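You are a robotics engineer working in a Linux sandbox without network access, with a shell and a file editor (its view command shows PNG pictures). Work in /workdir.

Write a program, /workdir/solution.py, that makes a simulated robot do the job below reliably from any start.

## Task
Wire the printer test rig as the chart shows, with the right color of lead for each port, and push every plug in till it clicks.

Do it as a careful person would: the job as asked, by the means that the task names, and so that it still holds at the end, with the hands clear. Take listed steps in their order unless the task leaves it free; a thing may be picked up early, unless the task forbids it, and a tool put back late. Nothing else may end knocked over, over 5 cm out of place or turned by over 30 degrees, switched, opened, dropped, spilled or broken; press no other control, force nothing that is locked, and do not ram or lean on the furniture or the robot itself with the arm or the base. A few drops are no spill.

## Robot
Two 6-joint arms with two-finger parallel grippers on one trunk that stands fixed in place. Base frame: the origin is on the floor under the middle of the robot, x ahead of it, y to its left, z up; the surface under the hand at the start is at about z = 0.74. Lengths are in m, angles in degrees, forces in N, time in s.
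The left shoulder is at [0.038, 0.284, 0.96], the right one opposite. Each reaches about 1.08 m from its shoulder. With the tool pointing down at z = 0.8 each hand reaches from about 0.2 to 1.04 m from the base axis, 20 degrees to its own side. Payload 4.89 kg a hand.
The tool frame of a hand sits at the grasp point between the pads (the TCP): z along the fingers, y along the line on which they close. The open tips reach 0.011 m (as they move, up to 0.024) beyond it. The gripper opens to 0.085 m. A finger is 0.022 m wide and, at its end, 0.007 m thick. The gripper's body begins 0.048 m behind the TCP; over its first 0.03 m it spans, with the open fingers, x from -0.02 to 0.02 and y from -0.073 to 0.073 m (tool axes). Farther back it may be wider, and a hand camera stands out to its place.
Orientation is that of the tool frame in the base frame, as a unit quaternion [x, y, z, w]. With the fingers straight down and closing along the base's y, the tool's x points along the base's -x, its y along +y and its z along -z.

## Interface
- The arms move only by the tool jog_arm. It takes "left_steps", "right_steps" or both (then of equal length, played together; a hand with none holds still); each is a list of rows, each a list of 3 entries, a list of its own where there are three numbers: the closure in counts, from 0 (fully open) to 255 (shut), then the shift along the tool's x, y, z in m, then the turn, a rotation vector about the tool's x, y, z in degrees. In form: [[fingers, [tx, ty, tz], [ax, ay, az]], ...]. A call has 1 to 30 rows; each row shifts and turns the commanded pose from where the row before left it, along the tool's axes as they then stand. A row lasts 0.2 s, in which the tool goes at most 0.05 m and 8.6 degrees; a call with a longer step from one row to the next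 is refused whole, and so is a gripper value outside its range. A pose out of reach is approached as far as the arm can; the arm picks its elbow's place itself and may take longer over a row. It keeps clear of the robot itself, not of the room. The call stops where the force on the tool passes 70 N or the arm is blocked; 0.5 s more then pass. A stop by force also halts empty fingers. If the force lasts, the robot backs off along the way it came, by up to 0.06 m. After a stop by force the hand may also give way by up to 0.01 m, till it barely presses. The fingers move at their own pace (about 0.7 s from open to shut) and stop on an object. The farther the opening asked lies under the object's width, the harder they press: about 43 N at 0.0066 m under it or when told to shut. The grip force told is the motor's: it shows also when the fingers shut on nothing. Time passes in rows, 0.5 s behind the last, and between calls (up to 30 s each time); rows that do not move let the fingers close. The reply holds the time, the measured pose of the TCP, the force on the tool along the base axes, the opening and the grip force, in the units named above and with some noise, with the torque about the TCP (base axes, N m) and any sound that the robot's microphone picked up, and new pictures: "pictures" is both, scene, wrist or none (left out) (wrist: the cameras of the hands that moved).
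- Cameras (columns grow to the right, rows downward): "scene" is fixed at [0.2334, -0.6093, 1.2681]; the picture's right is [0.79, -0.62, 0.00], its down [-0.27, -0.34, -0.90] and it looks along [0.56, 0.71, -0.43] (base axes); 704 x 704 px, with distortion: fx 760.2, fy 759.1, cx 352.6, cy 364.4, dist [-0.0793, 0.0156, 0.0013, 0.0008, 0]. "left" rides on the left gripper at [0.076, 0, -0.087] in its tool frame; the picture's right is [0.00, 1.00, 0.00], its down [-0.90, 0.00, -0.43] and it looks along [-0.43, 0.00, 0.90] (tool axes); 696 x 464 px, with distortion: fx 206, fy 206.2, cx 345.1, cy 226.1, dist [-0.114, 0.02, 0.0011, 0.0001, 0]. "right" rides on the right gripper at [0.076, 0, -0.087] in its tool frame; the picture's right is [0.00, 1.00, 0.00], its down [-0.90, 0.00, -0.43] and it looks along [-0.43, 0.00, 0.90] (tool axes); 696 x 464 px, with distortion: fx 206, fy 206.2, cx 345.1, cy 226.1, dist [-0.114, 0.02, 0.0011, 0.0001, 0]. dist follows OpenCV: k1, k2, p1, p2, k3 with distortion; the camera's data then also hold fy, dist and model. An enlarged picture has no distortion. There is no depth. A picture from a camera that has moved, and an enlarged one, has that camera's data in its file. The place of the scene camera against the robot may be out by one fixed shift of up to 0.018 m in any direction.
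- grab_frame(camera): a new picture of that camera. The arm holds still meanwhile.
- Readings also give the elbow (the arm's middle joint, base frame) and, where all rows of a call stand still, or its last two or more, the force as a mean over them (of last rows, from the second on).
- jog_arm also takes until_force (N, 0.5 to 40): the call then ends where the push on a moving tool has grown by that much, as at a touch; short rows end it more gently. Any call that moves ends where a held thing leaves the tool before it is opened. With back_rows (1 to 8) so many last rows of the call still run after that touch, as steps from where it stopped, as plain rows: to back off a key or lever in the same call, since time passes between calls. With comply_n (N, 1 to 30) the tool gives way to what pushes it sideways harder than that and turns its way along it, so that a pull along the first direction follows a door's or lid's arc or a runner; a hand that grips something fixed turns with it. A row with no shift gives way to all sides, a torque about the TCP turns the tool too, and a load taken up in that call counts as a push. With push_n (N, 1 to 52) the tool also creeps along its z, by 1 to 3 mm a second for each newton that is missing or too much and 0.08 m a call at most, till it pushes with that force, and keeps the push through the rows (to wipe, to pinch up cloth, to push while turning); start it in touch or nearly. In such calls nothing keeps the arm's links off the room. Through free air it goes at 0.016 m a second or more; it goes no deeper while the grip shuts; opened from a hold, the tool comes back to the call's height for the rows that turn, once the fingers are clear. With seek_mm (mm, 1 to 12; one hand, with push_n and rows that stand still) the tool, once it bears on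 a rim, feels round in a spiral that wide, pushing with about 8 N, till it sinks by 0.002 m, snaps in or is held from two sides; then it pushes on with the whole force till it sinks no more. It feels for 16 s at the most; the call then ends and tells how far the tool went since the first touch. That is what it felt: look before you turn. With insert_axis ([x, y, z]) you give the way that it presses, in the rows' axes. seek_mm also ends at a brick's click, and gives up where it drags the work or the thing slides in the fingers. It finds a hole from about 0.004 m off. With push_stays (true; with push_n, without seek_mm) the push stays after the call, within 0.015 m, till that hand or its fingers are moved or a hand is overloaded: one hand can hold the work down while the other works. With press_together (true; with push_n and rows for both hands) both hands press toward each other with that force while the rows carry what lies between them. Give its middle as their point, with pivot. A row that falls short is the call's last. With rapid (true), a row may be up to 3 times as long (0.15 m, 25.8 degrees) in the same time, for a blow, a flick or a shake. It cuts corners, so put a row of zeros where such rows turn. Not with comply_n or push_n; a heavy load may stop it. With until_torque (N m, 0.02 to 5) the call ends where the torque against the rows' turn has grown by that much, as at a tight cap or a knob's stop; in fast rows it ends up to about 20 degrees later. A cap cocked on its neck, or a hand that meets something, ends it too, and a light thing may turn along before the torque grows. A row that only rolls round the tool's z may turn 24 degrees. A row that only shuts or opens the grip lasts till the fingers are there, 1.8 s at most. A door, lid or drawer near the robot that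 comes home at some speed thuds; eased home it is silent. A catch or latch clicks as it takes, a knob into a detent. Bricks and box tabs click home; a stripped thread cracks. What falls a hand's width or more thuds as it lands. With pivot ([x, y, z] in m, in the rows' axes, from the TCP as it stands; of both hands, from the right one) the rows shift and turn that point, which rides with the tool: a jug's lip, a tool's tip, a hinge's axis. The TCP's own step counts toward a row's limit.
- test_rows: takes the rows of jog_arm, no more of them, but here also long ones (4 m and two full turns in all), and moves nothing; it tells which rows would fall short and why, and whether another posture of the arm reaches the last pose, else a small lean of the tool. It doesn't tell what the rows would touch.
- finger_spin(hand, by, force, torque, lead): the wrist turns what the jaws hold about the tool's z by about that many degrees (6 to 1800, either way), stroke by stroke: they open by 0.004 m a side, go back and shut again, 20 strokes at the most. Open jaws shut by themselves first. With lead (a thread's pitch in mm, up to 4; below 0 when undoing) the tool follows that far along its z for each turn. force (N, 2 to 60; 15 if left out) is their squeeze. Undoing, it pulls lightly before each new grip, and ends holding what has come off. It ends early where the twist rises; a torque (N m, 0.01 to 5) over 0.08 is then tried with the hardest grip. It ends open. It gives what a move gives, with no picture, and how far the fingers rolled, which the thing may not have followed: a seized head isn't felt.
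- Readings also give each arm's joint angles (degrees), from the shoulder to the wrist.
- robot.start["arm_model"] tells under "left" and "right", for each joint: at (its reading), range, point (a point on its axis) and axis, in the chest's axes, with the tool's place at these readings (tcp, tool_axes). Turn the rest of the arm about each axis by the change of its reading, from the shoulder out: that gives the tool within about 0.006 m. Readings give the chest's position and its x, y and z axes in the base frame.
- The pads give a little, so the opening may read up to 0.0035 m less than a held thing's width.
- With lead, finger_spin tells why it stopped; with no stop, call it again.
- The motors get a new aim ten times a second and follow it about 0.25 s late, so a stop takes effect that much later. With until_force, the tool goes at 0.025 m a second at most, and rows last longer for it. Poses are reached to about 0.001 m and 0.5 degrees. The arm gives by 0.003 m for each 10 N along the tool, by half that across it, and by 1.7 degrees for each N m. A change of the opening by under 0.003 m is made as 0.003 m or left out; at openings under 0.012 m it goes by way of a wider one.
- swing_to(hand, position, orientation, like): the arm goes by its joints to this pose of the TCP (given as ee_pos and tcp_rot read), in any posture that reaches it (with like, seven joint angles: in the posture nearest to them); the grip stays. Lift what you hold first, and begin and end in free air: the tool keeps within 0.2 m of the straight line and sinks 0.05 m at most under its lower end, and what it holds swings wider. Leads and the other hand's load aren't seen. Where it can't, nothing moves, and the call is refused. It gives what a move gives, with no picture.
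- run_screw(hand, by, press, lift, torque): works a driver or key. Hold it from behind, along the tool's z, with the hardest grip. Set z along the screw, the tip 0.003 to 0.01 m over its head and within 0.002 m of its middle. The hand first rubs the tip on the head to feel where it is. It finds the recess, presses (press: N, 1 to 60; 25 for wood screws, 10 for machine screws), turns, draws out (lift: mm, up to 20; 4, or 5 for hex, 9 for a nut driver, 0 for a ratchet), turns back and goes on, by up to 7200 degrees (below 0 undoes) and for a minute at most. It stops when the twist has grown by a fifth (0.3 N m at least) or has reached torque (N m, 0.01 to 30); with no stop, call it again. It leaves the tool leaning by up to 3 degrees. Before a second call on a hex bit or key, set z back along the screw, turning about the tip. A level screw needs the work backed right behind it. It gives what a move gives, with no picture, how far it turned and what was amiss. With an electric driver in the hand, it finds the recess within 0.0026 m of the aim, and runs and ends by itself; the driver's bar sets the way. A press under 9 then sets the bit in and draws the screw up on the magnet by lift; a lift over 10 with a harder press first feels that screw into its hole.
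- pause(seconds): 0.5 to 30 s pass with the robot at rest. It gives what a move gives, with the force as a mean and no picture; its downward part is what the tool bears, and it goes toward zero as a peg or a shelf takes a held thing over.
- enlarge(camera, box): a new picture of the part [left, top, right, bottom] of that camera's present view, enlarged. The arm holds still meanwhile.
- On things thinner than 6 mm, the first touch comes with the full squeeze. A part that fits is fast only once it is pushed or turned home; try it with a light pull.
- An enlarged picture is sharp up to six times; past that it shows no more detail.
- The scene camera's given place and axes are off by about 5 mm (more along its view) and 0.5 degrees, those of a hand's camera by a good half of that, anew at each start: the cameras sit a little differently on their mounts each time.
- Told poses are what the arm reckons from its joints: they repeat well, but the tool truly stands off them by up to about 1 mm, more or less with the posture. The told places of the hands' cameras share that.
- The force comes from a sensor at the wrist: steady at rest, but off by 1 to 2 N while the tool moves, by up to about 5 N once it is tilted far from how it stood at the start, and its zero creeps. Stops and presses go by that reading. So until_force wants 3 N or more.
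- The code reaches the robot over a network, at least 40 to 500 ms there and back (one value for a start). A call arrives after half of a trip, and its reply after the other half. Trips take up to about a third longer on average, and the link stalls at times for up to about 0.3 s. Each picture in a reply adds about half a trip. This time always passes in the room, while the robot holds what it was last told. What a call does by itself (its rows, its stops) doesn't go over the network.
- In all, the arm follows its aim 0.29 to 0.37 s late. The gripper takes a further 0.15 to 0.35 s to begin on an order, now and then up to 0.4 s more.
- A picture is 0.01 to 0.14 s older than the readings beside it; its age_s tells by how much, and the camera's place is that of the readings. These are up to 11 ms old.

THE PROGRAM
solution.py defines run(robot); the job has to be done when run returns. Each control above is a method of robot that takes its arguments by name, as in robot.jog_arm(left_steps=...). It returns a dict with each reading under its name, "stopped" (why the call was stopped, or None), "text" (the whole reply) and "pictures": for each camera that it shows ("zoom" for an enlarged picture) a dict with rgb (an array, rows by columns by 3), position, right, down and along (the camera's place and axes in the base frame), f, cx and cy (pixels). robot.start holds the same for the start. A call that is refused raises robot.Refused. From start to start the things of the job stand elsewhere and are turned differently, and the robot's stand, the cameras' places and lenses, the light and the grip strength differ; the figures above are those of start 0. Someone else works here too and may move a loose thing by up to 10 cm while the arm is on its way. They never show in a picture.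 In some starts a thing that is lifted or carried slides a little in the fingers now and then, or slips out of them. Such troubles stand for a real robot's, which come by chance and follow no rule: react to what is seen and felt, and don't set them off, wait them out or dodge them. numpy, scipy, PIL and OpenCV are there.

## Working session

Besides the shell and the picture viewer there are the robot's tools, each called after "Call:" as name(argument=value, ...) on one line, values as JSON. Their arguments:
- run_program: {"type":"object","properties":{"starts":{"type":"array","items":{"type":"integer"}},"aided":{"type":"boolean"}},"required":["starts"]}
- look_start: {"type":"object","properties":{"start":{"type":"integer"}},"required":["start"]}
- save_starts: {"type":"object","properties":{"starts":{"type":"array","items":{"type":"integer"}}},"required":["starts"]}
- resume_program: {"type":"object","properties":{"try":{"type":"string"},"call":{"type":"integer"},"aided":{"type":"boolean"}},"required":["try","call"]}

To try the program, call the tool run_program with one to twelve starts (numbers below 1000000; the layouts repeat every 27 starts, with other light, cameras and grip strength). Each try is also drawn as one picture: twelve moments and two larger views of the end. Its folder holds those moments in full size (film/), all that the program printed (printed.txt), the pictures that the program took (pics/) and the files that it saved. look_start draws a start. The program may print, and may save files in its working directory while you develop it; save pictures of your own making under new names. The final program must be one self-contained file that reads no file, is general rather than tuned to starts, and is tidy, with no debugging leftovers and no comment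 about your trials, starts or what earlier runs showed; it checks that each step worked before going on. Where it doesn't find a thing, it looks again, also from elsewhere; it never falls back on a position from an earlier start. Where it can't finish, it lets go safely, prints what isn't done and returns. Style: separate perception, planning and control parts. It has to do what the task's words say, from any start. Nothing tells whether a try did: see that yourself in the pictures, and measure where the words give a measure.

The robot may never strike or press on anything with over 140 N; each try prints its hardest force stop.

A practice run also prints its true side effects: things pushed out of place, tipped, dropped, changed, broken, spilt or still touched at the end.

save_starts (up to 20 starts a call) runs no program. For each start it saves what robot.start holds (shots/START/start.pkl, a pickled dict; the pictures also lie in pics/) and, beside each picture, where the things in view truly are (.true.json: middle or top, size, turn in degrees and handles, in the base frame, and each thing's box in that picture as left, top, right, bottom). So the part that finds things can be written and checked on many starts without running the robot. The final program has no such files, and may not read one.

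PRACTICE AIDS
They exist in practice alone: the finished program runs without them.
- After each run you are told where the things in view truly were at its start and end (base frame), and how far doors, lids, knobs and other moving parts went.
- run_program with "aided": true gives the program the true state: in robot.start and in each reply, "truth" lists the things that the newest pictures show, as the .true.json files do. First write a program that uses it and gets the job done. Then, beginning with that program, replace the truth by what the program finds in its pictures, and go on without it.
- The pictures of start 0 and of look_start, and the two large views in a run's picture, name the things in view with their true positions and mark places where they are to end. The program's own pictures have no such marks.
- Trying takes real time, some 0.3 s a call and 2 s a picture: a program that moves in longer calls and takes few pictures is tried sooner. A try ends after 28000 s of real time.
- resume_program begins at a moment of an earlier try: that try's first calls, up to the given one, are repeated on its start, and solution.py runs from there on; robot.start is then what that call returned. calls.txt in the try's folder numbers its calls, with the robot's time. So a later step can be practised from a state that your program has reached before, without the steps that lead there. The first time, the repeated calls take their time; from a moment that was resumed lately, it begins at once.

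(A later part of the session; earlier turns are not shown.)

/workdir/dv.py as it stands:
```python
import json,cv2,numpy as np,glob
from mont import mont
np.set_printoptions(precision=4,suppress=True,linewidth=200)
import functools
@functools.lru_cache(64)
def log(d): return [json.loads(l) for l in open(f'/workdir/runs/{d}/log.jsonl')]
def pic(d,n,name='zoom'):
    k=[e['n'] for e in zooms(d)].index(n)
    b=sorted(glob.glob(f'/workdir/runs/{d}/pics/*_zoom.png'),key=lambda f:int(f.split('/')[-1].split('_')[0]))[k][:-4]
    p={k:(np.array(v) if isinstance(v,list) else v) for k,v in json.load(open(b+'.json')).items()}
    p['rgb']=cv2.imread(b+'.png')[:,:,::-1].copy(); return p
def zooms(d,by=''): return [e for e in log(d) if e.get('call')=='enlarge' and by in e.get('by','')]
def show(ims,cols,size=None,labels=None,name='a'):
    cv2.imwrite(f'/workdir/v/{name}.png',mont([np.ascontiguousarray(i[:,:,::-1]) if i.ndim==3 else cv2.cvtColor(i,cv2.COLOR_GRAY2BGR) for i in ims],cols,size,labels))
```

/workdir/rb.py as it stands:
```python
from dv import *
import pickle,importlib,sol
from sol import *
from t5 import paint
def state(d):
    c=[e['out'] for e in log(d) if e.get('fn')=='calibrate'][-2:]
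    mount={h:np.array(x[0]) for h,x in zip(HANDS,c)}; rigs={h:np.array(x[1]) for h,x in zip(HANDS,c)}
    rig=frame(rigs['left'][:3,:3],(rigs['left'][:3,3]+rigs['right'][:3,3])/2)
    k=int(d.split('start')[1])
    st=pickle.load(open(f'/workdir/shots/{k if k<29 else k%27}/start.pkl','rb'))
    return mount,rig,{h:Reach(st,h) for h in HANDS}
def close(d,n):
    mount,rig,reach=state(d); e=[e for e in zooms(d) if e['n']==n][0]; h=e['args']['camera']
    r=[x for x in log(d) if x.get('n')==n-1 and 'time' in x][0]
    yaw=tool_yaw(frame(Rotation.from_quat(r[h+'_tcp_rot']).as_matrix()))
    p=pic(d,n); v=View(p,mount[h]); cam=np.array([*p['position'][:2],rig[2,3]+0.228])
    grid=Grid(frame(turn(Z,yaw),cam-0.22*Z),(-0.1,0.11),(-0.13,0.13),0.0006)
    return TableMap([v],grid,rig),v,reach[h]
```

```bash
cd /workdir && cat src/o_hands.py src/p_job.py
```

```text
# ----------------------------------------------------------------------------
# Control: handling the leads
# ----------------------------------------------------------------------------

class Hands:
    """Takes plugs from the table, carries them and lays them down.

    holding has each busy hand's pose in its plug's frame; misfits are the hands whose plug will not go in as held.
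    """

    def __init__(self, arms, scout):
        self.arms, self.scout, self.rig = arms, scout, scout.rig
        self.reach = {hand: Reach(arms.robot.start, hand) for hand in HANDS}
        self.holding, self.widths, self.misfits = {}, {}, set()

    def grips(self, hand, width=PLUG_WIDTH):
        return -0.003 < self.arms.opening(hand) - width < 0.0015

    def note_hold(self, hand, grasp, fit=True):
        self.holding[hand], self.widths[hand] = grasp, self.arms.opening(hand)
        (self.misfits.discard if fit else self.misfits.add)(hand)

    def note_losses(self):
        lost = [hand for hand in self.holding if self.arms.opening(hand) < 0.6 * self.widths[hand]]
        for hand in lost:
            del self.holding[hand]
        return lost

    def check_grips(self):
        lost = self.note_losses()
        if lost:
            raise Trouble(f"a plug slipped from the {lost[0]} hand")

    def carry(self, *legs, speed=0.12):
        self.arms.move(*legs, speed=speed)
        self.check_grips()

    def close_on(self, hand, tool, width):
        """Lowers the hand and shuts it; True if it then holds a cord or plug of this width, or a plug on its side."""
        arms, widths = self.arms, (width, min(width, PLUG_THICKNESS))
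        arms.closure[hand] = AJAR if width == PLUG_WIDTH else NARROW
        arms.travel(hand, shifted(tool, 0.022 * Z))
        arms.feel(hand, shifted(tool, 0.016 * Z), tool)
        if arms.height(hand) < tool[2, 3] + 0.002:
            arms.grip(hand, SHUT)
            if any(self.grips(hand, width) for width in widths):
                return True
            arms.grip(hand, AJAR)
        arms.move({hand: shifted(tool, 0.05 * Z)})
        return False

    def lift(self, hand, plug, tool, fit):
        """Lifts the plug that a hand has closed on."""
        self.note_hold(hand, inverse(plug) @ shifted(tool, Z * (self.arms.height(hand) - tool[2, 3])), fit)
        self.carry({hand: shifted(tool, 0.04 * Z - 0.01 * plug[:3, 0])}, {hand: lifted(plug, tool)})

    def grasp(self, hand, colour, plug):
        """Takes a plug from the table as it is to go into its socket, if there is room for that."""
        for _ in range(2):
            table, plug = self.scout.look_closely(hand, colour, plug)
            self.check_grips()
            if not PickPlanner(table, colour, plug, self.reach[hand]).can_grasp():
                return
            if self.close_on(hand, plug @ GRASP, PLUG_WIDTH):
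                self.lift(hand, plug, plug @ GRASP, fit=True)
                return

    def pinch(self, hand, colour, plug):
        """Takes a lead from the table by any grip on or near a plug."""
        for _ in range(2):
            table, plug = self.scout.look_closely(hand, colour, plug)
            pinch = PickPlanner(table, colour, plug, self.reach[hand]).pinch()
            if pinch is None:
                raise Trouble("there is no room to take a plug")
            if self.close_on(hand, *pinch):
                self.lift(hand, plug, pinch[0], fit=False)
                return
        raise Trouble("a plug could not be grasped")

    def stand_by(self, hand, aside=0.42):
        """Takes an empty hand out of the other's way."""
        self.arms.travel(hand, self.rig @ frame(tool_axes(), (-0.2, aside * SIDE[hand], 0.28)))

    def back_away(self, hand):
        """Takes a hand up and away from the rig and the table; an empty one opens first."""
        arms = self.arms
        if hand not in self.holding:
            arms.grip(hand, AJAR)
        tool = arms.pose(hand)
        x, _, z = place(inverse(self.rig), tool[:3, 3])
        if z < 0.1 or (x > -0.11 and tool[2, 2] > -0.95):
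            self.carry({hand: shifted(tool, 0.03 * Z)},
                       {hand: shifted(tool, self.rig[:3, :3] @ [min(-0.12 - x, 0), 0, max(0.14 - z, 0.05)])})

    def let_go(self):
        for hand in list(self.holding):
            self.arms.grip(hand, OPEN)
            del self.holding[hand]

    def badly_held(self):
        """The hands that have a plug in a pinch, by its flat sides, or so that it would not go in."""
        return [hand for hand in self.holding if hand in self.misfits or not self.grips(hand)]

    def put_down(self):
        """Lays what the hands hold on the table in front of the rig."""
        self.note_losses()
        for hand in set(HANDS) - set(self.holding):
            self.stand_by(hand)
        spots = {hand: self.rig @ frame(tool_axes(-90 * SIDE[hand]), (-0.16, 0.15 * SIDE[hand], 0.1))
                 for hand in self.holding}
        if spots:
            self.carry({hand: carrying_pose(self.rig, hand, 0) for hand in spots}, spots)
        for hand, spot in spots.items():
            self.arms.feel(hand, shifted(spot, -0.072 * Z))
            self.arms.grip(hand, AJAR)
            del self.holding[hand]
            self.arms.move({hand: shifted(spot, 0.08 * Z)})


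class Catcher:
    """Takes a loose plug in the air, while the other hand holds the lead up by its other end."""

    def __init__(self, arms, hands, scout):
        self.arms, self.hands, self.scout, self.rig = arms, hands, scout, hands.rig
        self.sides = [(90, 45, 0), (75, 35, 8)]

    def hoist(self, hand, top):
        """Draws a lead up by the held end, heeding any pull on it."""
        start, way = self.arms.aim[hand], [top]
        if start[2, 3] < top[2, 3] - 0.25:
            raised, low = shifted(start, 0.06 * Z), shifted(top, -0.37 * Z)
            way = [raised, halfway(raised, low), low, top]
        if self.arms.feel(hand, *way, force=10):
            self.hands.carry({hand: shifted(self.arms.aim[hand], -0.03 * Z)})
            raise Trouble("the cord caught on something")
        self.hands.check_grips()

    def shake_off(self, hand):
        """Points the holding hand down, so that a cord draped over it slides off."""
        self.hands.stand_by(OTHER[hand])
        self.hands.carry({hand: self.rig @ frame(tool_axes(-90 * SIDE[hand]), (-0.14, 0.08 * SIDE[hand], 0.33))},
                         speed=0.08)
        self.arms.rest(3.0)

    def locate(self, hand, top):
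        """Lets the lead hang from a pose and finds its loose plug, by views with it and with it raised out of sight."""
        holder, yaws = OTHER[hand], self.sides[0]
        expected = hanging_point(top, self.hands.holding[holder])
        self.hoist(holder, shifted(top, 0.09 * Z))
        bare_views = self.scout.look_round_point(hand, expected, yaws)
        self.hands.carry({holder: top}, speed=0.06)
        self.arms.rest(8.0)
        views = self.scout.look_round_point(hand, expected, yaws[::-1])
        self.hands.check_grips()
        plug = HangingPlug(views[::-1], bare_views).locate(expected)
        if plug is None:
            self.sides.reverse()
            self.shake_off(holder)
            raise Trouble("the hanging plug was not made out")
        return plug

    def close_in(self, hand, tool):
        self.hands.carry(*({hand: pose} for pose in way_round(self.arms.aim[hand], tool)))
        self.hands.carry({hand: tool}, speed=0.05)
        self.arms.grip(hand, SHUT)

    def straighten(self, hand, plug):
        """Takes a kink out of the cord behind the loose plug, by bending it back under a light pull."""
        pinch, bent = straightening(hand, plug)
        self.close_in(hand, pinch)
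        self.arms.feel(hand, shifted(bent, 0.01 * Z), shifted(bent, -0.04 * Z), force=4, speed=0.012)
        self.hands.carry({hand: shifted(self.arms.aim[hand], 0.006 * Z)}, speed=0.03)
        self.let_hang(hand)

    def plan_catch(self, hand):
        """The tool pose that takes the loose plug, once that hangs straight enough."""
        top = hoist_pose(self.rig, OTHER[hand], self.hands.holding[OTHER[hand]])
        self.arms.closure[hand] = WIDE
        for most_skew in (25, 30, 45, 60):
            self.hands.stand_by(hand)
            plug = self.locate(hand, top)
            if skew(plug) < most_skew and self.hands.reach[hand].allows(catch_pose(hand, plug)):
                return catch_pose(hand, plug)
            self.straighten(hand, plug)
        raise Trouble("the loose plug would not hang straight")

    def catch(self, hand):
        """Takes the loose plug with an empty hand."""
        hands = self.hands
        self.close_in(hand, self.plan_catch(hand))
        if not (hands.grips(hand) or hands.grips(hand, PLUG_THICKNESS)):
            self.let_hang(hand)
            raise Trouble("the hanging plug was missed")
        hands.note_hold(hand, GRASP)

    def let_hang(self, hand):
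        """Opens a hand under the other one and draws it away from the cord."""
        self.arms.grip(hand, WIDE)
        self.hands.holding.pop(hand, None)
        self.hands.carry({hand: self.arms.aim[hand] @ frame(origin=-0.11 * Z)}, speed=0.06)

    def give_over(self, hand):
        """Leaves a lead that both hands hold to the other one."""
        hands, holder = self.hands, OTHER[hand]
        top = hoist_pose(self.rig, holder, hands.holding[holder])
        beside, under = giving_poses(self.rig, hand, hands.holding[hand], hanging_point(top, hands.holding[holder]))
        hands.carry({holder: carrying_pose(self.rig, holder, 0), hand: beside}, {holder: top, hand: under}, speed=0.08)
        self.let_hang(hand)


class Plugger:
    """Puts held plugs into the rig's sockets and takes them out again."""

    def __init__(self, arms, hands, rig_by_hand):
        self.arms, self.hands, self.rig, self.rig_by_hand = arms, hands, hands.rig, rig_by_hand
        self.bias = {hand: np.zeros(3) for hand in HANDS}
        self.entered, self.plugged = set(), set()

    def home(self, hand, socket):
        """The tool pose that has a grasped plug home in a socket."""
        return shifted(seat_of(self.rig_by_hand[hand], socket), self.bias[hand]) @ self.hands.holding.get(hand, GRASP)

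    def press(self, hand, poses, speed=0.008):
        self.arms.play([{hand: pose} for pose in (*poses, poses[-1])], speed)
        self.hands.check_grips()

    def rub_in(self, hand, rim):
        """Rubs the tongue round on a socket's rim, then pushes; True if it has sunk into the hole."""
        loop = [shifted(rim, self.rig[:3, :3] @ (np.array(point) / 1000))
                for point in ((1, 0, -5), (1, 2.4, -5), (1, -2.4, -5), (-1, -2.4, -5), (-1, 2.4, -5), (0, 0, -5))]
        self.press(hand, loop + [shifted(rim, -0.011 * Z)])
        return self.arms.height(hand) < rim[2, 3] - 0.0016

    def push_home(self, hand, unloaded):
        """Pushes a plug that stands in its socket, harder and harder, and eases off; True if it clicked."""
        arms, clicked = self.arms, self.arms.heard(*CLICKS)
        for force in (26, 33, 38):
            if not clicked:
                deeper = np.clip(force - (arms.upthrust(hand) - unloaded), 2, force) / ARM_STIFFNESS
                goal = frame(arms.aim[hand][:3, :3], [*arms.pose(hand)[:2, 3], arms.aim[hand][2, 3] - deeper])
                self.press(hand, [goal])
                clicked = arms.heard(*CLICKS)
        self.press(hand, [frame(arms.aim[hand][:3, :3], arms.pose(hand)[:3, 3])], speed=0.05)
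        return arms.heard(*CLICKS) or clicked

    def find_hole(self, hand, home):
        """Sets the tongue on a socket's rim and searches for the hole; True if the tongue is then in it."""
        arms, over = self.arms, shifted(home, (TONGUE_LENGTH + 0.007) * Z)
        touched = arms.feel(hand, over, shifted(home, 0.002 * Z), force=4, speed=0.015)
        self.hands.check_grips()
        level = arms.height(hand) - home[2, 3]
        if not touched or abs(level - TONGUE_LENGTH) > 0.0045:
            return False
        for back in SEARCH_STEPS:
            rim = shifted(home, level * Z + back * self.rig[:3, 0])
            if back:
                self.hands.carry({hand: shifted(arms.aim[hand], 0.014 * Z)}, {hand: shifted(rim, 0.003 * Z)},
                                 speed=0.04)
            if self.rub_in(hand, rim):
                return True
        return False

    def insert(self, hand, socket):
        """Puts the held plug home and lets go of it; one that does not click is drawn out again."""
        arms, home = self.arms, self.home(hand, socket)
        self.hands.carry({hand: shifted(home, 0.04 * Z - 0.06 * self.rig[:3, 0])}, {hand: shifted(home, 0.022 * Z)})
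        unloaded = arms.upthrust(hand)
        arms.heard(*CLICKS)
        self.entered.add(socket)
        if not (self.find_hole(hand, home) and self.push_home(hand, unloaded)):
            self.hands.misfits.add(hand)
            self.unplug(hand, socket)
            raise Trouble("a plug did not click into its socket")
        self.bias[hand] += 0.4 * np.clip((arms.pose(hand) - home)[:3, 3], -0.002, 0.002) * [1, 1, 0]
        self.plugged.add(socket)
        self.release(hand)

    def release(self, hand):
        self.arms.grip(hand, AJAR)
        self.hands.holding.pop(hand, None)
        self.arms.move({hand: self.arms.aim[hand] @ frame(origin=-0.04 * Z)}, speed=0.08)

    def take_seated(self, hand, socket):
        """Grasps the plug that stands in a socket; False if there is none."""
        arms, tool = self.arms, shifted(self.home(hand, socket), 0.0015 * Z)
        arms.closure[hand] = AJAR
        arms.move({hand: tool @ frame(origin=-0.04 * Z)}, speed=0.12)
        arms.feel(hand, tool @ frame(origin=-0.03 * Z), tool)
        arms.grip(hand, SHUT)
        if self.hands.grips(hand):
            self.hands.note_hold(hand, GRASP)
            return True
        self.release(hand)
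        self.forget(socket)
        return False

    def press_again(self, hand, socket):
        """Takes a fresh grip on the plug that should be in a socket and pushes it hard."""
        if self.take_seated(hand, socket):
            self.push_home(hand, self.arms.upthrust(hand))
            self.release(hand)

    def unplug(self, hand, socket):
        """Draws the plug that may stand in a socket out by its body."""
        if hand in self.hands.holding or self.take_seated(hand, socket):
            self.plugged.discard(socket)
            self.hands.carry({hand: shifted(self.arms.aim[hand], 0.035 * Z)}, speed=0.025)
            self.arms.heard("pop")
            self.forget(socket)

    def forget(self, socket):
        self.entered.discard(socket)
        self.plugged.discard(socket)


# ----------------------------------------------------------------------------
# Control: the job
# ----------------------------------------------------------------------------

def insist(step, *arguments):
    """Tries a step up to three times."""
    for _ in range(3):
        try:
            return step(*arguments)
        except Trouble as trouble:
            print(f"A step went wrong: {trouble}.")


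class Job:
    """Wires the leads one after another; a lead that goes wrong is taken in hand again and begun anew."""

    def __init__(self, arms):
        self.arms, self.scout = arms, Scout(arms)
        self.chart = self.scout.look_up_chart(self.scout.measure_rig())
        self.rig, self.table = self.scout.rig, self.scout.survey()
        self.hands = Hands(arms, self.scout)
        self.plugger = Plugger(arms, self.hands, self.scout.rig_by_hand)
        self.catcher = Catcher(arms, self.hands, self.scout)
        self.setbacks = dict.fromkeys(self.chart, 0)

    def sockets(self, colour):
        return dict(zip(HANDS, sorted(self.chart[colour], key=lambda socket: -SOCKETS[socket, 1])))

    def unwired(self):
        return [colour for colour, sockets in self.chart.items() if not self.plugger.plugged.issuperset(sockets)]

    def take_up(self, colour):
        """Takes a lead from the table: by both plugs if it lies well, else by one, at worst in a pinch."""
        hands, ways = self.hands, ways_to_begin(self.table, colour, self.hands.reach)
        spread = laid_out(self.table.plugs[colour])
        for hand, plug in ways[:2]:
            if spread or not hands.holding:
                if not spread:
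                    hands.stand_by(OTHER[hand], 0.5)
                hands.grasp(hand, colour, plug)
        if not hands.holding:
            hand, plug = ways[self.setbacks[colour] % len(ways)]
            hands.stand_by(OTHER[hand], 0.5)
            hands.pinch(hand, colour, plug)

    def gather(self, colour):
        """Gets both plugs of a lead properly in hand, from whatever the hands hold now."""
        hands = self.hands
        if not hands.holding:
            self.take_up(colour)
        for _ in range(4):
            if len(hands.holding) == 2 and hands.badly_held():
                self.catcher.give_over(hands.badly_held()[0])
            if len(hands.holding) == 1:
                self.catcher.catch(OTHER[next(iter(hands.holding))])
            if not hands.badly_held():
                return
        raise Trouble("the plugs could not be taken the right way")

    def wire(self, colour):
        """Takes a loose lead by both plugs and puts them in, the left one first."""
        sockets = self.sockets(colour)
        left_y, right_y = (SOCKETS[sockets[hand], 1] for hand in HANDS)
        self.gather(colour)
        self.hands.carry({hand: carrying_pose(self.rig, hand, (left_y + right_y) / 2) for hand in HANDS},
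                         ready_poses(self.rig, left_y))
        self.plugger.insert("left", sockets["left"])
        self.hands.carry({"left": waiting_pose(self.rig, left_y, 0.15, 0.18)},
                         {"left": waiting_pose(self.rig, max(left_y, right_y + 0.3), 0.2, 0.26)}, speed=0.2)
        self.plugger.insert("right", sockets["right"])
        self.arms.move({"right": waiting_pose(self.rig, right_y, 0.15, 0.18)})

    def back_out(self, colour):
        """Gets the hands clear of rig and table, and takes a half-wired lead out of the rig again."""
        hands, plugger = self.hands, self.plugger
        hands.note_losses()
        for hand in HANDS:
            hands.back_away(hand)
        for hand, socket in self.sockets(colour).items():
            if socket in plugger.entered:
                if hand not in hands.holding:
                    hands.carry(ready_poses(self.rig, SOCKETS[socket, 1], hand))
                plugger.unplug(hand, socket)
                hands.back_away(hand)

    def attempt(self, colour):
        """Wires a lead, trying again as long as a hand has hold of it; ends with empty hands."""
        for _ in range(5):
            try:
                return self.wire(colour)
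            except Trouble as trouble:
                print(f"With the {colour} lead, {trouble}.")
            if colour not in self.unwired():
                return
            self.setbacks[colour] += 1
            insist(self.back_out, colour)
            if not self.hands.holding:
                return
        insist(self.hands.put_down)
        insist(self.hands.let_go)

    def choose_lead(self):
        """The lead to go on with, after as many looks at the table as it takes; None if none is seen."""
        for stance in (None, (0.14, 0.07), (0.09, -0.07)):
            if stance:
                insist(self.look_round, *stance)
            seen = [colour for colour in self.unwired() if self.table.plugs[colour]]
            if seen:
                return next_lead(self.table, seen, self.hands.reach, self.setbacks)
        return None

    def look_round(self, *stance):
        self.table = self.scout.survey(*stance)

    def check_plugs(self):
        """Looks at all sockets, and feels for those plugs that seem or were heard to have come loose."""
        doubtful = self.scout.empty_sockets()
        if self.arms.heard("pop"):
            doubtful = set(self.plugger.plugged)
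        for colour in self.chart:
            for hand, socket in self.sockets(colour).items():
                if socket in doubtful:
                    self.hands.carry(ready_poses(self.rig, SOCKETS[socket, 1], hand))
                    self.plugger.press_again(hand, socket)
                    self.hands.back_away(hand)

    def review(self):
        """Checks the finished wiring, and takes up again any lead that has come loose."""
        while not self.unwired() and self.worth_going_on():
            insist(self.check_plugs)
            if not self.unwired():
                return
            for colour in self.unwired():
                print(f"The {colour} lead has come loose.")
                self.setbacks[colour] += 1
                insist(self.back_out, colour)
                if self.hands.holding:
                    self.attempt(colour)

    def worth_going_on(self):
        return sum(self.setbacks.values()) < MOST_SETBACKS

    def work(self):
        while self.unwired() and self.worth_going_on() and (colour := self.choose_lead()):
            self.attempt(colour)
            self.review()
            if self.unwired():
                insist(self.look_round)
        for hand in HANDS:
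            insist(self.hands.stand_by, hand)


def run(robot):
    try:
        job = Job(Arms(robot))
    except Trouble as trouble:
        print(f"Not done: no lead is wired, as {trouble}.")
        return
    job.work()
    left_over = job.unwired()
    print(f"Not done: these leads are not wired: {', '.join(left_over)}." if left_over else "All leads are wired.")
```

```bash
cd /workdir && cat src/z_kink.py && for s in 24 25 26 4; do echo "== $s"; cat runs/025_start$s/printed.txt | head -40; done; cat ev.py; cat hv2.py; cat src/f_hanging.py
```

```text
# forced kinks and reversed pinches, for trying the recovery
_order=[]; _cases=None; _flip=[False]
_gather=Job.gather
def _gather2(s,colour):
    global _cases
    if _cases is None:
        rng=np.random.default_rng(int(abs(s.rig[1,3])*1e6))
        _cases=[(h,float(r*SIDE[h])) for r in rng.permutation([130,-130,-160,-185]) for h in [HANDS[int(rng.integers(2))]]]
    new=colour not in _order
    if new: _order.append(colour)
    _flip[0]=False
    _gather(s,colour)
    for _ in range(2 if new else 0):
        if not _cases: break
        hand,roll=_cases.pop(); holder=OTHER[hand]; H=s.hands
        note(fn='KINK',hand=hand,roll=roll)
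        top=hoist_pose(s.rig,holder,H.holding[holder])
        beside,under=giving_poses(s.rig,hand,H.holding[hand],hanging_point(top,H.holding[holder]))
        under=shifted(under,0.02*Z)
        H.carry({holder:carrying_pose(s.rig,holder,0),hand:beside},{holder:top,hand:under},speed=0.1)
        half=under@frame(turn(Z,roll/2)); under=under@frame(turn(Z,roll)); H.carry({hand:half},{hand:under})
        s.arms.feel(hand,shifted(under,-0.07*Z),force=3,speed=0.015)
        s.catcher.let_hang(hand)
        _gather(s,colour)
Job.gather=_gather2
_cg=PickPlanner.can_grasp
PickPlanner.can_grasp=lambda s: not _flip[0] and _cg(s)
_pp=PickPlanner.pinch
def _pp2(s):
    r=_pp(s)
    if r and _flip[0]: r=(r[0]@frame(turn(Z,180)),r[1]); _flip[0]=False
    return r
PickPlanner.pinch=_pp2
_work=Job.choose_lead
def _cl(s):
    if len(_order)>=2 and not set(_order)&set(s.unwired()): return None
    return _work(s)
Job.choose_lead=_cl
_tm(Catcher,'straighten')
MOST_SETBACKS=6
== 24
With the yellow lead, the hanging plug was not made out.
With the white lead, a hand did not get where it was sent.
Not done: these leads are not wired: green, red, blue.
== 25
With the white lead, the hanging plug was not made out.
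With the red lead, the hanging plug was not made out.
Not done: these leads are not wired: green, yellow, blue.
== 26
With the blue lead, the hanging plug was not made out.
With the white lead, a hand did not get where it was sent.
Not done: these leads are not wired: green, yellow, red.
== 4
With the yellow lead, a hand did not get where it was sent.
With the red lead, the hanging plug was not made out.
Not done: these leads are not wired: white, green, blue.
from dv import *
import sys
def hd(p): p=np.array(p); return f"({p[0,3]:.3f},{p[1,3]:.3f},{np.degrees(np.arctan2(p[1,0],p[0,0])):.0f})"
def ev(d,a=0,b=1e9):
    n=0
    for e in log(d):
        n=e.get('n',n)
        if not a<=n<=b: continue
        if e.get('enter') in('wire','take_either','back_out'): print(f"\n#{n} {e['enter'].upper()} {e['a'][0]}",end=' ')
        if e.get('enter') in('pinch','catch','give_over','straighten','unplug','press_again','put_down','check_plugs'): print(f"{e['enter']}#{n}",end=' ')
        if e.get('fn')=='close': print(f"{e['hand'][0]}#{n}{hd(e['out'])}",end=' ')
        if e.get('call')=='jog_arm' and e['by'].startswith('call<play<grip<close_on') and 0.009<min(e['left_opening'],e['right_opening'])<0.0135: print('SIDE',end=' ')
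        if e.get('fn')=='KINK': print('KINK',e['hand'][0],e['roll'],end=' ')
        if e.get('fn')=='DROP': print('DROP',end=' ')
        if e.get('leave') in('close_on','rub_in','push_home'): print({'close_on':'c','rub_in':'r','push_home':'p'}[e['leave']]+('+' if e.get('out') in(True,1.0) else '-'),end=' ')
        if e.get('leave') in('wire','take_either','back_out') and 'trouble' in e: print('!!',e['trouble'][:70],end=' ')
    print()
if __name__=='__main__':
    ev(sys.argv[1],*map(int,sys.argv[2:]))
from rb import *
import sys,sol
ims=[]
for a in sys.argv[1:]:
    d,n=a.split(':'); n=int(n)
    zs=[z for z in zooms(d,'look_round_point') if z['n']<=n][-3:]
    ims+=[pic(d,z['n'])['rgb'] for z in zs]
show(ims,3,(480,360))

# ----------------------------------------------------------------------------
# Perception: a plug that hangs in the air
# ----------------------------------------------------------------------------

PLUG_SOLIDS = (corners((-0.0223, 0.0004), (-0.008, 0.008), (-0.0061, 0.0061)),
               corners((0, 0.0087), (-0.0064, 0.0064), (-0.0032, 0.0032)),
               np.array([turn(X, angle) @ (x, radius, 0) for angle in range(0, 360, 45)
                         for x, radius in ((-0.0223, 0.004), (-0.031, 0.003))]))


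def changes(view, earlier):
    """How surely each pixel of a view differs from an earlier one taken at the same place, from 0 to 1."""
    now, then = (cv2.GaussianBlur(each.rgb.astype(np.float32), (0, 0), 1.2) for each in (view, earlier))
    warp = (earlier.lens @ earlier.pose[:3, :3].T @ view.pose[:3, :3] @ inverse(view.lens)).astype(np.float32)
    try:
        warp = cv2.findTransformECC(grey(now), grey(then), warp / warp[2, 2], cv2.MOTION_HOMOGRAPHY,
                                    (cv2.TERM_CRITERIA_COUNT | cv2.TERM_CRITERIA_EPS, 20, 1e-5))[1]
    except cv2.error:
        pass
    then = cv2.warpPerspective(then, warp, now.shape[1::-1], flags=cv2.INTER_LINEAR | cv2.WARP_INVERSE_MAP)
    covered = cv2.erode(np.uint8(then.min(2) > 0), disc(7)) > 0
    then *= np.median(now[covered] / then[covered], 0)
    edges = cv2.morphologyEx(then, cv2.MORPH_GRADIENT, disc(3))
    return covered * ramp((np.abs(now - then) - 0.4 * edges).max(2), 3, 9).astype(np.float32)


class HangingPlug:
    """Finds a plug by its outlines; each view is set against one that was taken without the plug."""

    def __init__(self, views, bare_views):
        self.views, self.outlines = views, [changes(*pair) for pair in zip(views, bare_views)]

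    def thickest_spot(self, expected):
        """The point near an expected one at which all views show something as thick as a plug."""
        steps = np.arange(-0.07, 0.0701, 0.002)
        points = expected + np.moveaxis(np.array(np.meshgrid(steps, steps, steps)), 0, -1).reshape(len(steps), -1, 3)
        votes = 0
        for view, outline in zip(self.views, self.outlines):
            size = int(0.013 * view.lens[0, 0] / np.linalg.norm(expected - view.pose[:3, 3]))
            pixels = view.project(points).astype(np.float32)
            votes = votes + cv2.remap(cv2.blur(outline, (size, size)), pixels, None, cv2.INTER_LINEAR)
        return points.reshape(-1, 3)[np.argmax(votes)]

    def cover(self, plug):
        """For each view, how much of the plug's shape at this pose is within the outline, and the shape's size."""
        sums = []
        for view, outline in zip(self.views, self.outlines):
            solids = [view.project(place(plug, solid)) for solid in PLUG_SOLIDS]
            low, high = (np.clip(limit(np.concatenate(solids), 0) + margin, 0, outline.shape[::-1]).astype(int)
                         for limit, margin in ((np.min, -1), (np.max, 2)))
            part = outline[low[1]:high[1], low[0]:high[0]]
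            shape = np.zeros(np.maximum(part.shape, 1), np.uint8)
            for solid in solids:
                cv2.fillConvexPoly(shape, cv2.convexHull(np.int32((solid - low) * 16)), 1, shift=4)
            sums.append(((part * shape).sum(), shape.sum() + 1))
        return np.array(sums).T

    def locate(self, expected):
        """The plug's pose, or None if the views do not agree on one."""
        middle = frame(POINTING_DOWN, self.thickest_spot(expected))

        def pose(values):
            return middle @ nudge(values * ([0.01] * 3 + [1] * 3)) @ frame(origin=0.01 * X)

        def misfit(values):
            inside, size = self.cover(pose(values))
            return np.sum(0.4 * size - inside)

        def refine(values, step):
            simplex = np.vstack([values, values + step * np.eye(6)]) - step / 6
            return minimize(misfit, values, method="Nelder-Mead",
                            options={"initial_simplex": simplex, "xatol": step / 40, "fatol": 2, "maxfev": 250})

        def guess(twist):
            leans = corners([twist], range(-50, 51, 25), range(-50, 51, 25))
            turns = Rotation.from_euler("xyz", leans, degrees=True).as_rotvec()
            return min(np.pad(turns, ((0, 0), (3, 0))), key=misfit)

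        fits = [refine(refine(guess(twist), 0.3).x, 0.15) for twist in range(-90, 90, 20)]
        plug = pose(refine(min(fits, key=lambda fit: fit.fun).x, 0.15).x)
        inside, size = self.cover(plug)
        return plug if np.mean(inside / size) > 0.7 else None
```

```bash
cd /workdir && cat src/h_plan.py src/m_arms.py
```

```text
# ----------------------------------------------------------------------------
# Planning
# ----------------------------------------------------------------------------

FINGER_REACH, PAD_WIDTH, PAD_THICKNESS = 0.024, 0.022, 0.0075
AJAR_OPENING = 0.023
SEARCH_STEPS = (0, -0.002, 0.002, -0.0035, 0.0035)


def slanted_grasp():
    """The tool in the plug's frame: leaning 45 degrees back over the cord, the tongue left free."""
    axes = turn(Z, 180) @ tool_axes(tilt=-45)
    lowest_corner = np.array([-PLUG_LENGTH / 2 - 0.0035, 0, 0.001 - PLUG_THICKNESS / 2])
    return frame(axes, lowest_corner - axes @ [-PAD_WIDTH / 2, 0, FINGER_REACH])


GRASP = slanted_grasp()


def seat_of(rig, socket):
    """The pose of a plug that is home in a socket."""
    return rig @ frame(POINTING_DOWN, SOCKETS[socket])


def tool_yaw(tool):
    return float(np.degrees(np.arctan2(-tool[0, 1], tool[1, 1])))


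def yaw_over(plug):
    """The yaw of a tool that closes across a plug, within the wrist's comfortable range."""
    yaw = wrapped(heading(plug) - 180)
    return yaw if abs(yaw) < 125 else wrapped(yaw - 180)


def lifted(plug, tool):
    """The upright tool pose that holds a plug over where it was grasped, with some slack in its cord."""
    return frame(tool_axes(tool_yaw(tool)), tool[:3, 3] + 0.08 * Z - 0.04 * plug[:3, 0])


def halfway(start, goal):
    """The tool pose between two others by which the wrist does not wind the wrong way round."""
    return frame(turn(Z, (tool_yaw(goal) - tool_yaw(start)) / 2) @ start[:3, :3], (start[:3, 3] + goal[:3, 3]) / 2)


def carrying_pose(rig, hand, middle):
    """A tool pose between table and rig, for a lead that is carried with its middle at this y."""
    return rig @ frame(tool_axes(-45 * SIDE[hand]), (-0.175, middle + 0.15 * SIDE[hand], 0.22))


def waiting_pose(rig, y, back=0.12, height=0.18):
    """A tool pose in front of the rig in which a held plug points down."""
    return rig @ frame(tool_axes(0, 45), (-back, y, height))


def ready_poses(rig, y, hand="left"):
    """One hand in front of a socket at this y, the other beside it within the cord's length."""
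    return {hand: waiting_pose(rig, y), OTHER[hand]: waiting_pose(rig, y - 0.25 * SIDE[hand])}


def gripper_points(inner, opening):
    """Points on the gripper as its fingers close from an opening to an inner width."""
    pad = opening / 2 + PAD_THICKNESS
    half = [corners(np.linspace(-1, 1, 9) * PAD_WIDTH / 2, np.linspace(inner / 2, pad, 5),
                    FINGER_REACH - np.arange(4) * 0.004),
            corners(np.linspace(-0.009, 0.009, 4), (pad, pad + 0.0045, pad + 0.009), (0.012, 0.004, -0.013)),
            corners((-0.04, 0.04, 0.095), (0.0, 0.04), (-0.08, -0.12))]
    half += [corners((-0.016, 0, 0.016), [y], [z])
             for y, z in ((0.045, -0.027), (0.052, -0.035), (0.06, -0.046), (0.07, -0.058), (0.07, -0.08))]
    half = np.concatenate(half)
    return np.concatenate([half, half * [1, -1, 1]])


class Reach:
    """Tells from the arm's model whether a pose leaves elbow and wrist well within their range."""

    def __init__(self, start, hand):
        model = start["arm_model"][hand]
        points, axes = np.array(model["point"]), np.array(model["axis"])
        across = axes[1] * np.sign(axes[1, 1])
        self.shoulder = np.array(start["chest position"]) + points[0]
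        self.offset = (points[6] - points[0]) @ across
        self.upper, self.fore = (np.linalg.norm(np.cross(points[a] - points[b], across)) for a, b in ((3, 1), (4, 3)))
        self.knuckle = abs((points[6] - points[5]) @ axes[5])
        self.hand = abs((model["tcp"] - points[5]) @ axes[6])

    def allows(self, tool):
        wrist = tool[:3, 3] - self.hand * tool[:3, 2] - self.shoulder
        out = np.hypot(*wrist[:2])
        if out < 0.3 or abs(tool_yaw(tool)) > 135:
            return False
        across = turn(Z, np.degrees(np.arctan2(wrist[1], wrist[0]) - np.arcsin(self.offset / out))) @ Y
        if abs(tool[:3, 2] @ across) > np.cos(np.radians(28)):
            return False
        forward = np.cross(tool[:3, 2], across)
        span = np.linalg.norm(wrist - self.offset * across - self.knuckle * forward / np.linalg.norm(forward))
        return span ** 2 < self.upper ** 2 + self.fore ** 2 + 2 * self.upper * self.fore * np.cos(np.radians(28))


class PickPlanner:
    """Decides whether there is room to grasp a plug where it lies, or at least to pinch it."""

    def __init__(self, table, colour, plug, reach):
        self.table, self.colour, self.plug, self.reach = table, colour, plug, reach
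        self.level = table.rig[2, 3]
        self.heights = table.heights(colour, [plug])

    def clear(self, points, margin):
        """True if none of these points meets a thing on the table or comes within a margin of the rig."""
        under = self.table.sample(self.heights, points[None])[0]
        if np.any((under > 0) & (points[:, 2] - self.level < under + 0.0005)):
            return False
        x, y, z = place(inverse(self.table.rig), points).T
        plugged = [(sx - 0.006, sx + 0.006, sy - 0.008, sy + 0.008, sz + 0.04) for sx, sy, sz in SOCKETS]
        return not any(np.any((x > x0 - margin) & (x < x1 + margin) & (y > y0 - margin) & (y < y1 + margin)
                              & (z < top + 0.001)) for x0, x1, y0, y1, top in RIG_BLOCKS + plugged)

    def can_grasp(self):
        tool = self.plug @ GRASP
        return (self.reach.allows(tool) and self.reach.allows(shifted(tool, 0.04 * Z))
                and self.clear(place(tool, gripper_points(PLUG_WIDTH + 0.004, AJAR_OPENING)), 0.003))

    def pinch(self):
        """A free grip from above on the plug or else on its cord: (tool pose, width held), or None."""
        options = [(self.plug @ frame(origin=X * (slide - PLUG_LENGTH / 2)), lean, tip_height, PLUG_WIDTH)
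                   for lean, tip_height in ((0, 0.002), (0, 0.0058), (13, 0.001), (-13, 0.001))
                   for slide in (0, -0.006, 0.006, -0.012, 0.012)]
        options += [(spot, 0, 0.0008, CORD_WIDTH) for spot in self.table.cord_from(self.colour, self.plug, 0.07)[3:]]
        for spot, lean, tip_height, width in options:
            points = gripper_points(width + 0.004, width + AJAR_OPENING - PLUG_WIDTH)
            tool = frame(turn(spot[:3, 0], lean) @ tool_axes(yaw_over(spot)), spot[:3, 3])
            tool = tool @ frame(origin=-Z * (FINGER_REACH - PLUG_THICKNESS / 2))
            tool = shifted(tool, Z * (self.level + tip_height - place(tool, points)[:, 2].min()))
            if self.reach.allows(tool) and self.clear(place(tool, points), 0.001):
                return tool, width
        return None


def by_hand(plugs):
    """The left plug of a lead for the left hand, the right one for the right."""
    return dict(zip(HANDS, sorted(plugs, key=lambda plug: -plug[1, 3])))


def laid_out(plugs):
    """True if a lead shows both plugs, well apart and not curled back on itself."""
    return (len(plugs) == 2 and abs(plugs[0][1, 3] - plugs[1][1, 3]) > 0.25
            and all(SIDE[hand] * plug[1, 0] > -0.3 for hand, plug in by_hand(plugs).items()))


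def next_lead(table, colours, reach, setbacks):
    """The lead to take now: one that was just dropped, else one that lies on top, free and near the robot."""
    def effort(colour):
        plugs = by_hand(table.plugs[colour])
        blocked = sum(not PickPlanner(table, colour, plug, reach[hand]).can_grasp() for hand, plug in plugs.items())
        return (3 * (not table.uncovered(colour)) + blocked + np.mean([plug[0, 3] for plug in plugs.values()])
                + (setbacks[colour] if setbacks[colour] > 3 else -6 * (setbacks[colour] > 0)))

    return min(colours, key=effort)


def ways_to_begin(table, colour, reach):
    """Pairs of a hand and a plug by which to take up a lead, the best first."""
    def effort(way):
        hand, plug = way
        return ((not PickPlanner(table, colour, plug, reach[hand]).can_grasp())
                - 4 * SIDE[hand] * (plug[1, 3] - table.rig[1, 3] + 0.1 * plug[1, 0]))

    if laid_out(table.plugs[colour]):
        return list(by_hand(table.plugs[colour]).items())
    return sorted(((hand, plug) for hand in HANDS for plug in table.plugs[colour]), key=effort)


def hoist_pose(rig, hand, grasp):
    """The tool pose that lets a lead hang free in front of the rig; the held plug points up, to spare the cord."""
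    side = SIDE[hand]
    tool = frame(tool_axes(-155 * side, -65), (rig[0, 3] - 0.118, 0.06 * side, rig[2, 3] + 0.58))
    return max(tool, tool @ frame(turn(Z, 180)), key=lambda tool: (tool @ inverse(grasp))[2, 0])


def hanging_point(tool, grasp):
    """Where the loose plug should hang under a hoisting hand."""
    bend = grasp[0, 3] - 0.045
    return place(tool @ inverse(grasp), bend * X) - (CORD_LENGTH + 0.065 + bend) * Z


def catch_pose(hand, plug):
    """Of the two grasps on a hanging plug, the one that comes more from the hand's own side."""
    comfortable = tool_axes(-30 * SIDE[hand], 45)
    return min(plug @ GRASP, plug @ frame(turn(X, 180)) @ GRASP,
               key=lambda tool: np.linalg.norm(turn_vector(comfortable.T @ tool[:3, :3])))


def skew(plug):
    """How far a hanging plug is from pointing straight down."""
    return float(np.degrees(np.arccos(np.clip(-plug[2, 0], -1, 1))))


def straightening(hand, plug):
    """The tool pose that pinches a plug which hangs askew, and one that bends it back beyond upright."""
    yaw = max(-SIDE[hand] * np.arange(0, 81, 10), key=lambda yaw: abs(plug[:3, 0] @ turn(Z, yaw) @ X))
    lean = np.sign(plug[:3, 0] @ turn(Z, yaw) @ X)
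    middle = place(plug, -X * PLUG_LENGTH / 3)
    under_cord = place(plug, -X * 1.5 * PLUG_LENGTH) - Z * PLUG_LENGTH
    return [frame(tool_axes(yaw, 46 + swing * lean), point) @ frame(origin=-0.012 * Z)
            for swing, point in ((28, middle), (-28, under_cord))]


def giving_poses(rig, hand, grasp, point):
    """Tool poses that bring a held plug under the other hand, its tip downward to spare the cord."""
    poses = [carrying_pose(rig, hand, 0), frame(tool_axes(-80 * SIDE[hand], 45), point + (0.02 - grasp[0, 3]) * Z)]
    return poses if (poses[1] @ inverse(grasp))[2, 0] < 0 else [pose @ frame(turn(Z, 180)) for pose in poses]


def way_round(start, goal):
    """Tool poses that lead round a hanging cord from a pose to one that is backed off from a grasp."""
    yaws = np.linspace(tool_yaw(start), tool_yaw(goal), 2 + int(abs(tool_yaw(goal) - tool_yaw(start)) / 30))
    return ([frame(tool_axes(yaw, 50), goal[:3, 3]) @ frame(origin=-0.11 * Z) for yaw in yaws]
            + [goal @ frame(origin=-0.06 * Z)])


# ----------------------------------------------------------------------------
# Control: arms and cameras
# ----------------------------------------------------------------------------

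ROW_TIME, MOST_ROWS = 0.2, 30
ARM_STIFFNESS, SCATTER = 1900, 0.0004
OPEN, WIDE, AJAR, NARROW, SHUT = 0, 140, 185, 219, 255
CLICKS = ("snap", "click")
MOST_SETBACKS = 12


class Trouble(Exception):
    """A step did not work out as planned."""


class Arms:
    """Moves the hands through poses; aim is where each hand is taken to be commanded."""

    def __init__(self, robot):
        self.robot, self.reading = robot, robot.start
        self.aim = {hand: self.pose(hand) for hand in HANDS}
        self.closure = dict.fromkeys(HANDS, OPEN)
        self.sounds = ""

    def pose(self, hand):
        return frame(Rotation.from_quat(self.reading[hand + "_tcp_rot"]).as_matrix(), self.reading[hand + "_ee_pos"])

    def height(self, hand):
        return self.reading[hand + "_ee_pos"][2]

    def upthrust(self, hand):
        return self.reading[hand + "_wrist_force"][2]

    def opening(self, hand):
        return self.reading[hand + "_opening"]

    def heard(self, *words):
        """True if one of these sounds has come since this was last asked."""
        found = any(word in self.sounds for word in words)
        for word in words:
            self.sounds = self.sounds.replace(word, "")
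        return found

    def call(self, control, **arguments):
        try:
            reply = getattr(self.robot, control)(**arguments)
        except self.robot.Refused as refusal:
            raise Trouble(f"the robot refused a call ({refusal})") from refusal
        self.sounds += f" {reply.get('heard') or ''}"
        return reply

    def rest(self, seconds=0.5):
        self.reading = self.call("pause", seconds=seconds)

    def rows(self, legs, speed):
        """Rows that take the hands through legs, each a {hand: pose}, and the poses they end in."""
        at = {hand: self.aim[hand] for leg in legs for hand in leg}
        rows = {hand: [] for hand in at}
        for leg in legs:
            ways = {hand: inverse(at[hand]) @ leg.get(hand, at[hand]) for hand in at}
            count = max(max(np.linalg.norm(way[:3, 3]) / (speed * ROW_TIME),
                            np.linalg.norm(turn_vector(way[:3, :3])) / np.clip(60 * speed, 2, 8), 1)
                        for way in ways.values())
            count = int(np.ceil(count))
            for hand, way in ways.items():
                spin = turn_vector(way[:3, :3]) / count
                rows[hand] += [[self.closure[hand], (turn(spin, -done) @ way[:3, 3] / count).tolist(), spin.tolist()]
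                               for done in range(count)]
            at.update(leg)
        return rows, at

    def play(self, legs, speed, **options):
        """Plays the legs; False if the robot stopped on the way."""
        rows, ends = self.rows(legs, speed)
        for first in range(0, len(next(iter(rows.values()))), MOST_ROWS):
            steps = {hand + "_steps": some[first:first + MOST_ROWS] for hand, some in rows.items()}
            self.reading = self.call("jog_arm", **steps, **options)
            if self.reading["stopped"]:
                self.aim = {hand: self.pose(hand) for hand in HANDS}
                return False
        self.aim.update(ends)
        return True

    def move(self, *legs, speed=0.2):
        """A move through free air, which has to arrive; the aims are then corrected by the readings."""
        goals = {hand: pose for leg in legs for hand, pose in leg.items()}
        for way in (legs, [goals]):
            if not self.play(way, speed):
                raise Trouble(f"a move was cut short ({self.reading['stopped']})")
            misses = {hand: (goal - self.pose(hand))[:3, 3] for hand, goal in goals.items()}
            for hand, miss in misses.items():
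                self.aim[hand] = shifted(self.pose(hand), np.clip(miss / 2, -SCATTER, SCATTER))
            if max(map(np.linalg.norm, misses.values())) < 0.012:
                return
            for hand in goals:
                self.unwind(hand)
        raise Trouble("a hand did not get where it was sent")

    def unwind(self, hand):
        """Rolls a wrist back that is wound to the end of its range."""
        angle = self.reading[hand + "_joint angles"][-1]
        if abs(angle) > self.robot.start["arm_model"][hand]["range"][-1][1] - 8:
            self.play([{hand: self.aim[hand] @ frame(turn(Z, 50 * SIDE[hand] * np.sign(angle)))}], 0.2)

    def travel(self, hand, goal, speed=0.2):
        """Moves a hand to a pose without winding its wrist the wrong way round."""
        start, legs = self.aim[hand], [{hand: goal}]
        if abs(tool_yaw(goal) - tool_yaw(start)) > 150:
            legs.insert(0, {hand: halfway(start, goal)})
        self.move(*legs, speed=speed)

    def feel(self, hand, *poses, force=5, speed=0.025):
        """Moves through poses until the push has grown by a force; True if it has."""
        return not self.play([{hand: pose} for pose in poses], speed, until_force=force)

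    def grip(self, hand, closure):
        self.closure[hand] = closure
        self.play([{hand: self.aim[hand]}], 0.1)


class Eyes:
    """Takes enlarged pictures with the hand cameras."""

    def __init__(self, arms):
        self.arms = arms
        self.whole = {hand: arms.robot.start["pictures"][hand] for hand in HANDS}
        self.seat = {hand: inverse(arms.pose(hand)) @ camera_pose(self.whole[hand]) for hand in HANDS}
        self.mount = {hand: np.eye(4) for hand in HANDS}

    def pose_to_see(self, hand, point, axes, away):
        """The tool pose from which the camera sees a point well clear of the fingers."""
        seat = self.seat[hand]
        sight = seat[:3, :3] @ turn(X, 15) @ Z
        return frame(axes, point - axes @ (seat[:3, 3] + away * sight))

    def look(self, hand, points):
        """A view that takes in these points as far as the camera covers them."""
        whole = self.whole[hand]
        local = place(inverse(self.arms.pose(hand) @ self.seat[hand]), points)
        local[:, 2] = np.maximum(local[:, 2], 0.45 * np.linalg.norm(local, axis=1))
        lens = np.array([[whole["f"], 0, whole["cx"]], [0, whole["f"], whole["cy"]], [0, 0, 1.0]])
        pixels = cv2.projectPoints(local, np.zeros(3), np.zeros(3), lens, np.array(whole.get("dist", [0.0] * 5)))[0]
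        size = np.array(whole["rgb"].shape[1::-1])
        half = np.clip(np.ptp(pixels[:, 0], axis=0) / 2, size / 12, (size - 1) / 2)
        middle = np.clip((pixels[:, 0].min(0) + pixels[:, 0].max(0)) / 2, half, size - 1 - half)
        box = [int(value) for value in (*(middle - half), *(middle + half))]
        return View(self.arms.call("enlarge", camera=hand, box=box)["pictures"]["zoom"], self.mount[hand])
```

```bash
cd /workdir && for s in 24 25 26 4; do echo "== $s"; python ev.py 025_start$s; done
```

```text
== 24

#30 WIRE yellow l#33(0.644,0.228,90) c+ r#40(0.647,-0.260,-92) c+ KINK r 185.0 catch#49 !! the hanging plug was not made out 
#80 BACK_OUT yellow 
#81 WIRE yellow catch#81 r+ p+ r+ p+ 
#141 WIRE white l#144(0.693,0.192,90) c+ r#151(0.707,-0.294,-90) c+ KINK r 130.0 catch#160 KINK r -130.0 !! a hand did not get where it was sent 
#200 BACK_OUT white 
#201 WIRE white catch#201 r+ p+ r+ p+ 
== 25

#30 WIRE white l#33(0.722,0.258,87) c+ r#40(0.705,-0.229,-93) c+ KINK r 130.0 catch#49 !! the hanging plug was not made out 
#80 BACK_OUT white 
#81 WIRE white catch#81 r- r+ p+ r+ p+ 
#143 WIRE red l#146(0.737,0.161,90) c+ r#153(0.740,-0.327,-92) c+ KINK l -160.0 catch#162 !! the hanging plug was not made out 
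#193 BACK_OUT red 
#194 WIRE red catch#194 r+ p+ r+ p+ 
== 26

#30 WIRE blue l#33(0.758,0.187,70) c+ r#40(0.745,-0.283,-82) c+ KINK l -185.0 catch#50 !! the hanging plug was not made out 
#81 BACK_OUT blue 
#82 WIRE blue catch#82 r+ p+ r+ p+ 
#142 WIRE white l#145(0.694,0.292,88) c+ r#152(0.756,-0.184,-95) catch#152 KINK l 130.0 !! a hand did not get where it was sent 
#196 BACK_OUT white 
#197 WIRE white catch#197 r+ p+ r+ p+ 
== 4

#30 WIRE yellow l#33(0.664,0.367,87) c+ r#40(0.649,-0.120,-95) c+ KINK l 130.0 !! a hand did not get where it was sent 
#52 BACK_OUT yellow 
#53 WIRE yellow catch#53 r+ p+ r+ p+ 
#109 WIRE red l#112(0.744,0.286,82) r#115(0.688,-0.179,-92) c+ catch#119 KINK l -130.0 catch#160 KINK l -160.0 catch#197 !! the hanging plug was not made out 
#228 BACK_OUT red 
#229 WIRE red catch#229 r+ p+ r+ p+ 
```

```bash
cd /workdir && python hv2.py 025_start24:79 025_start25:79 025_start25:192 025_start26:80 025_start4:227
```

```text
(no output)
```

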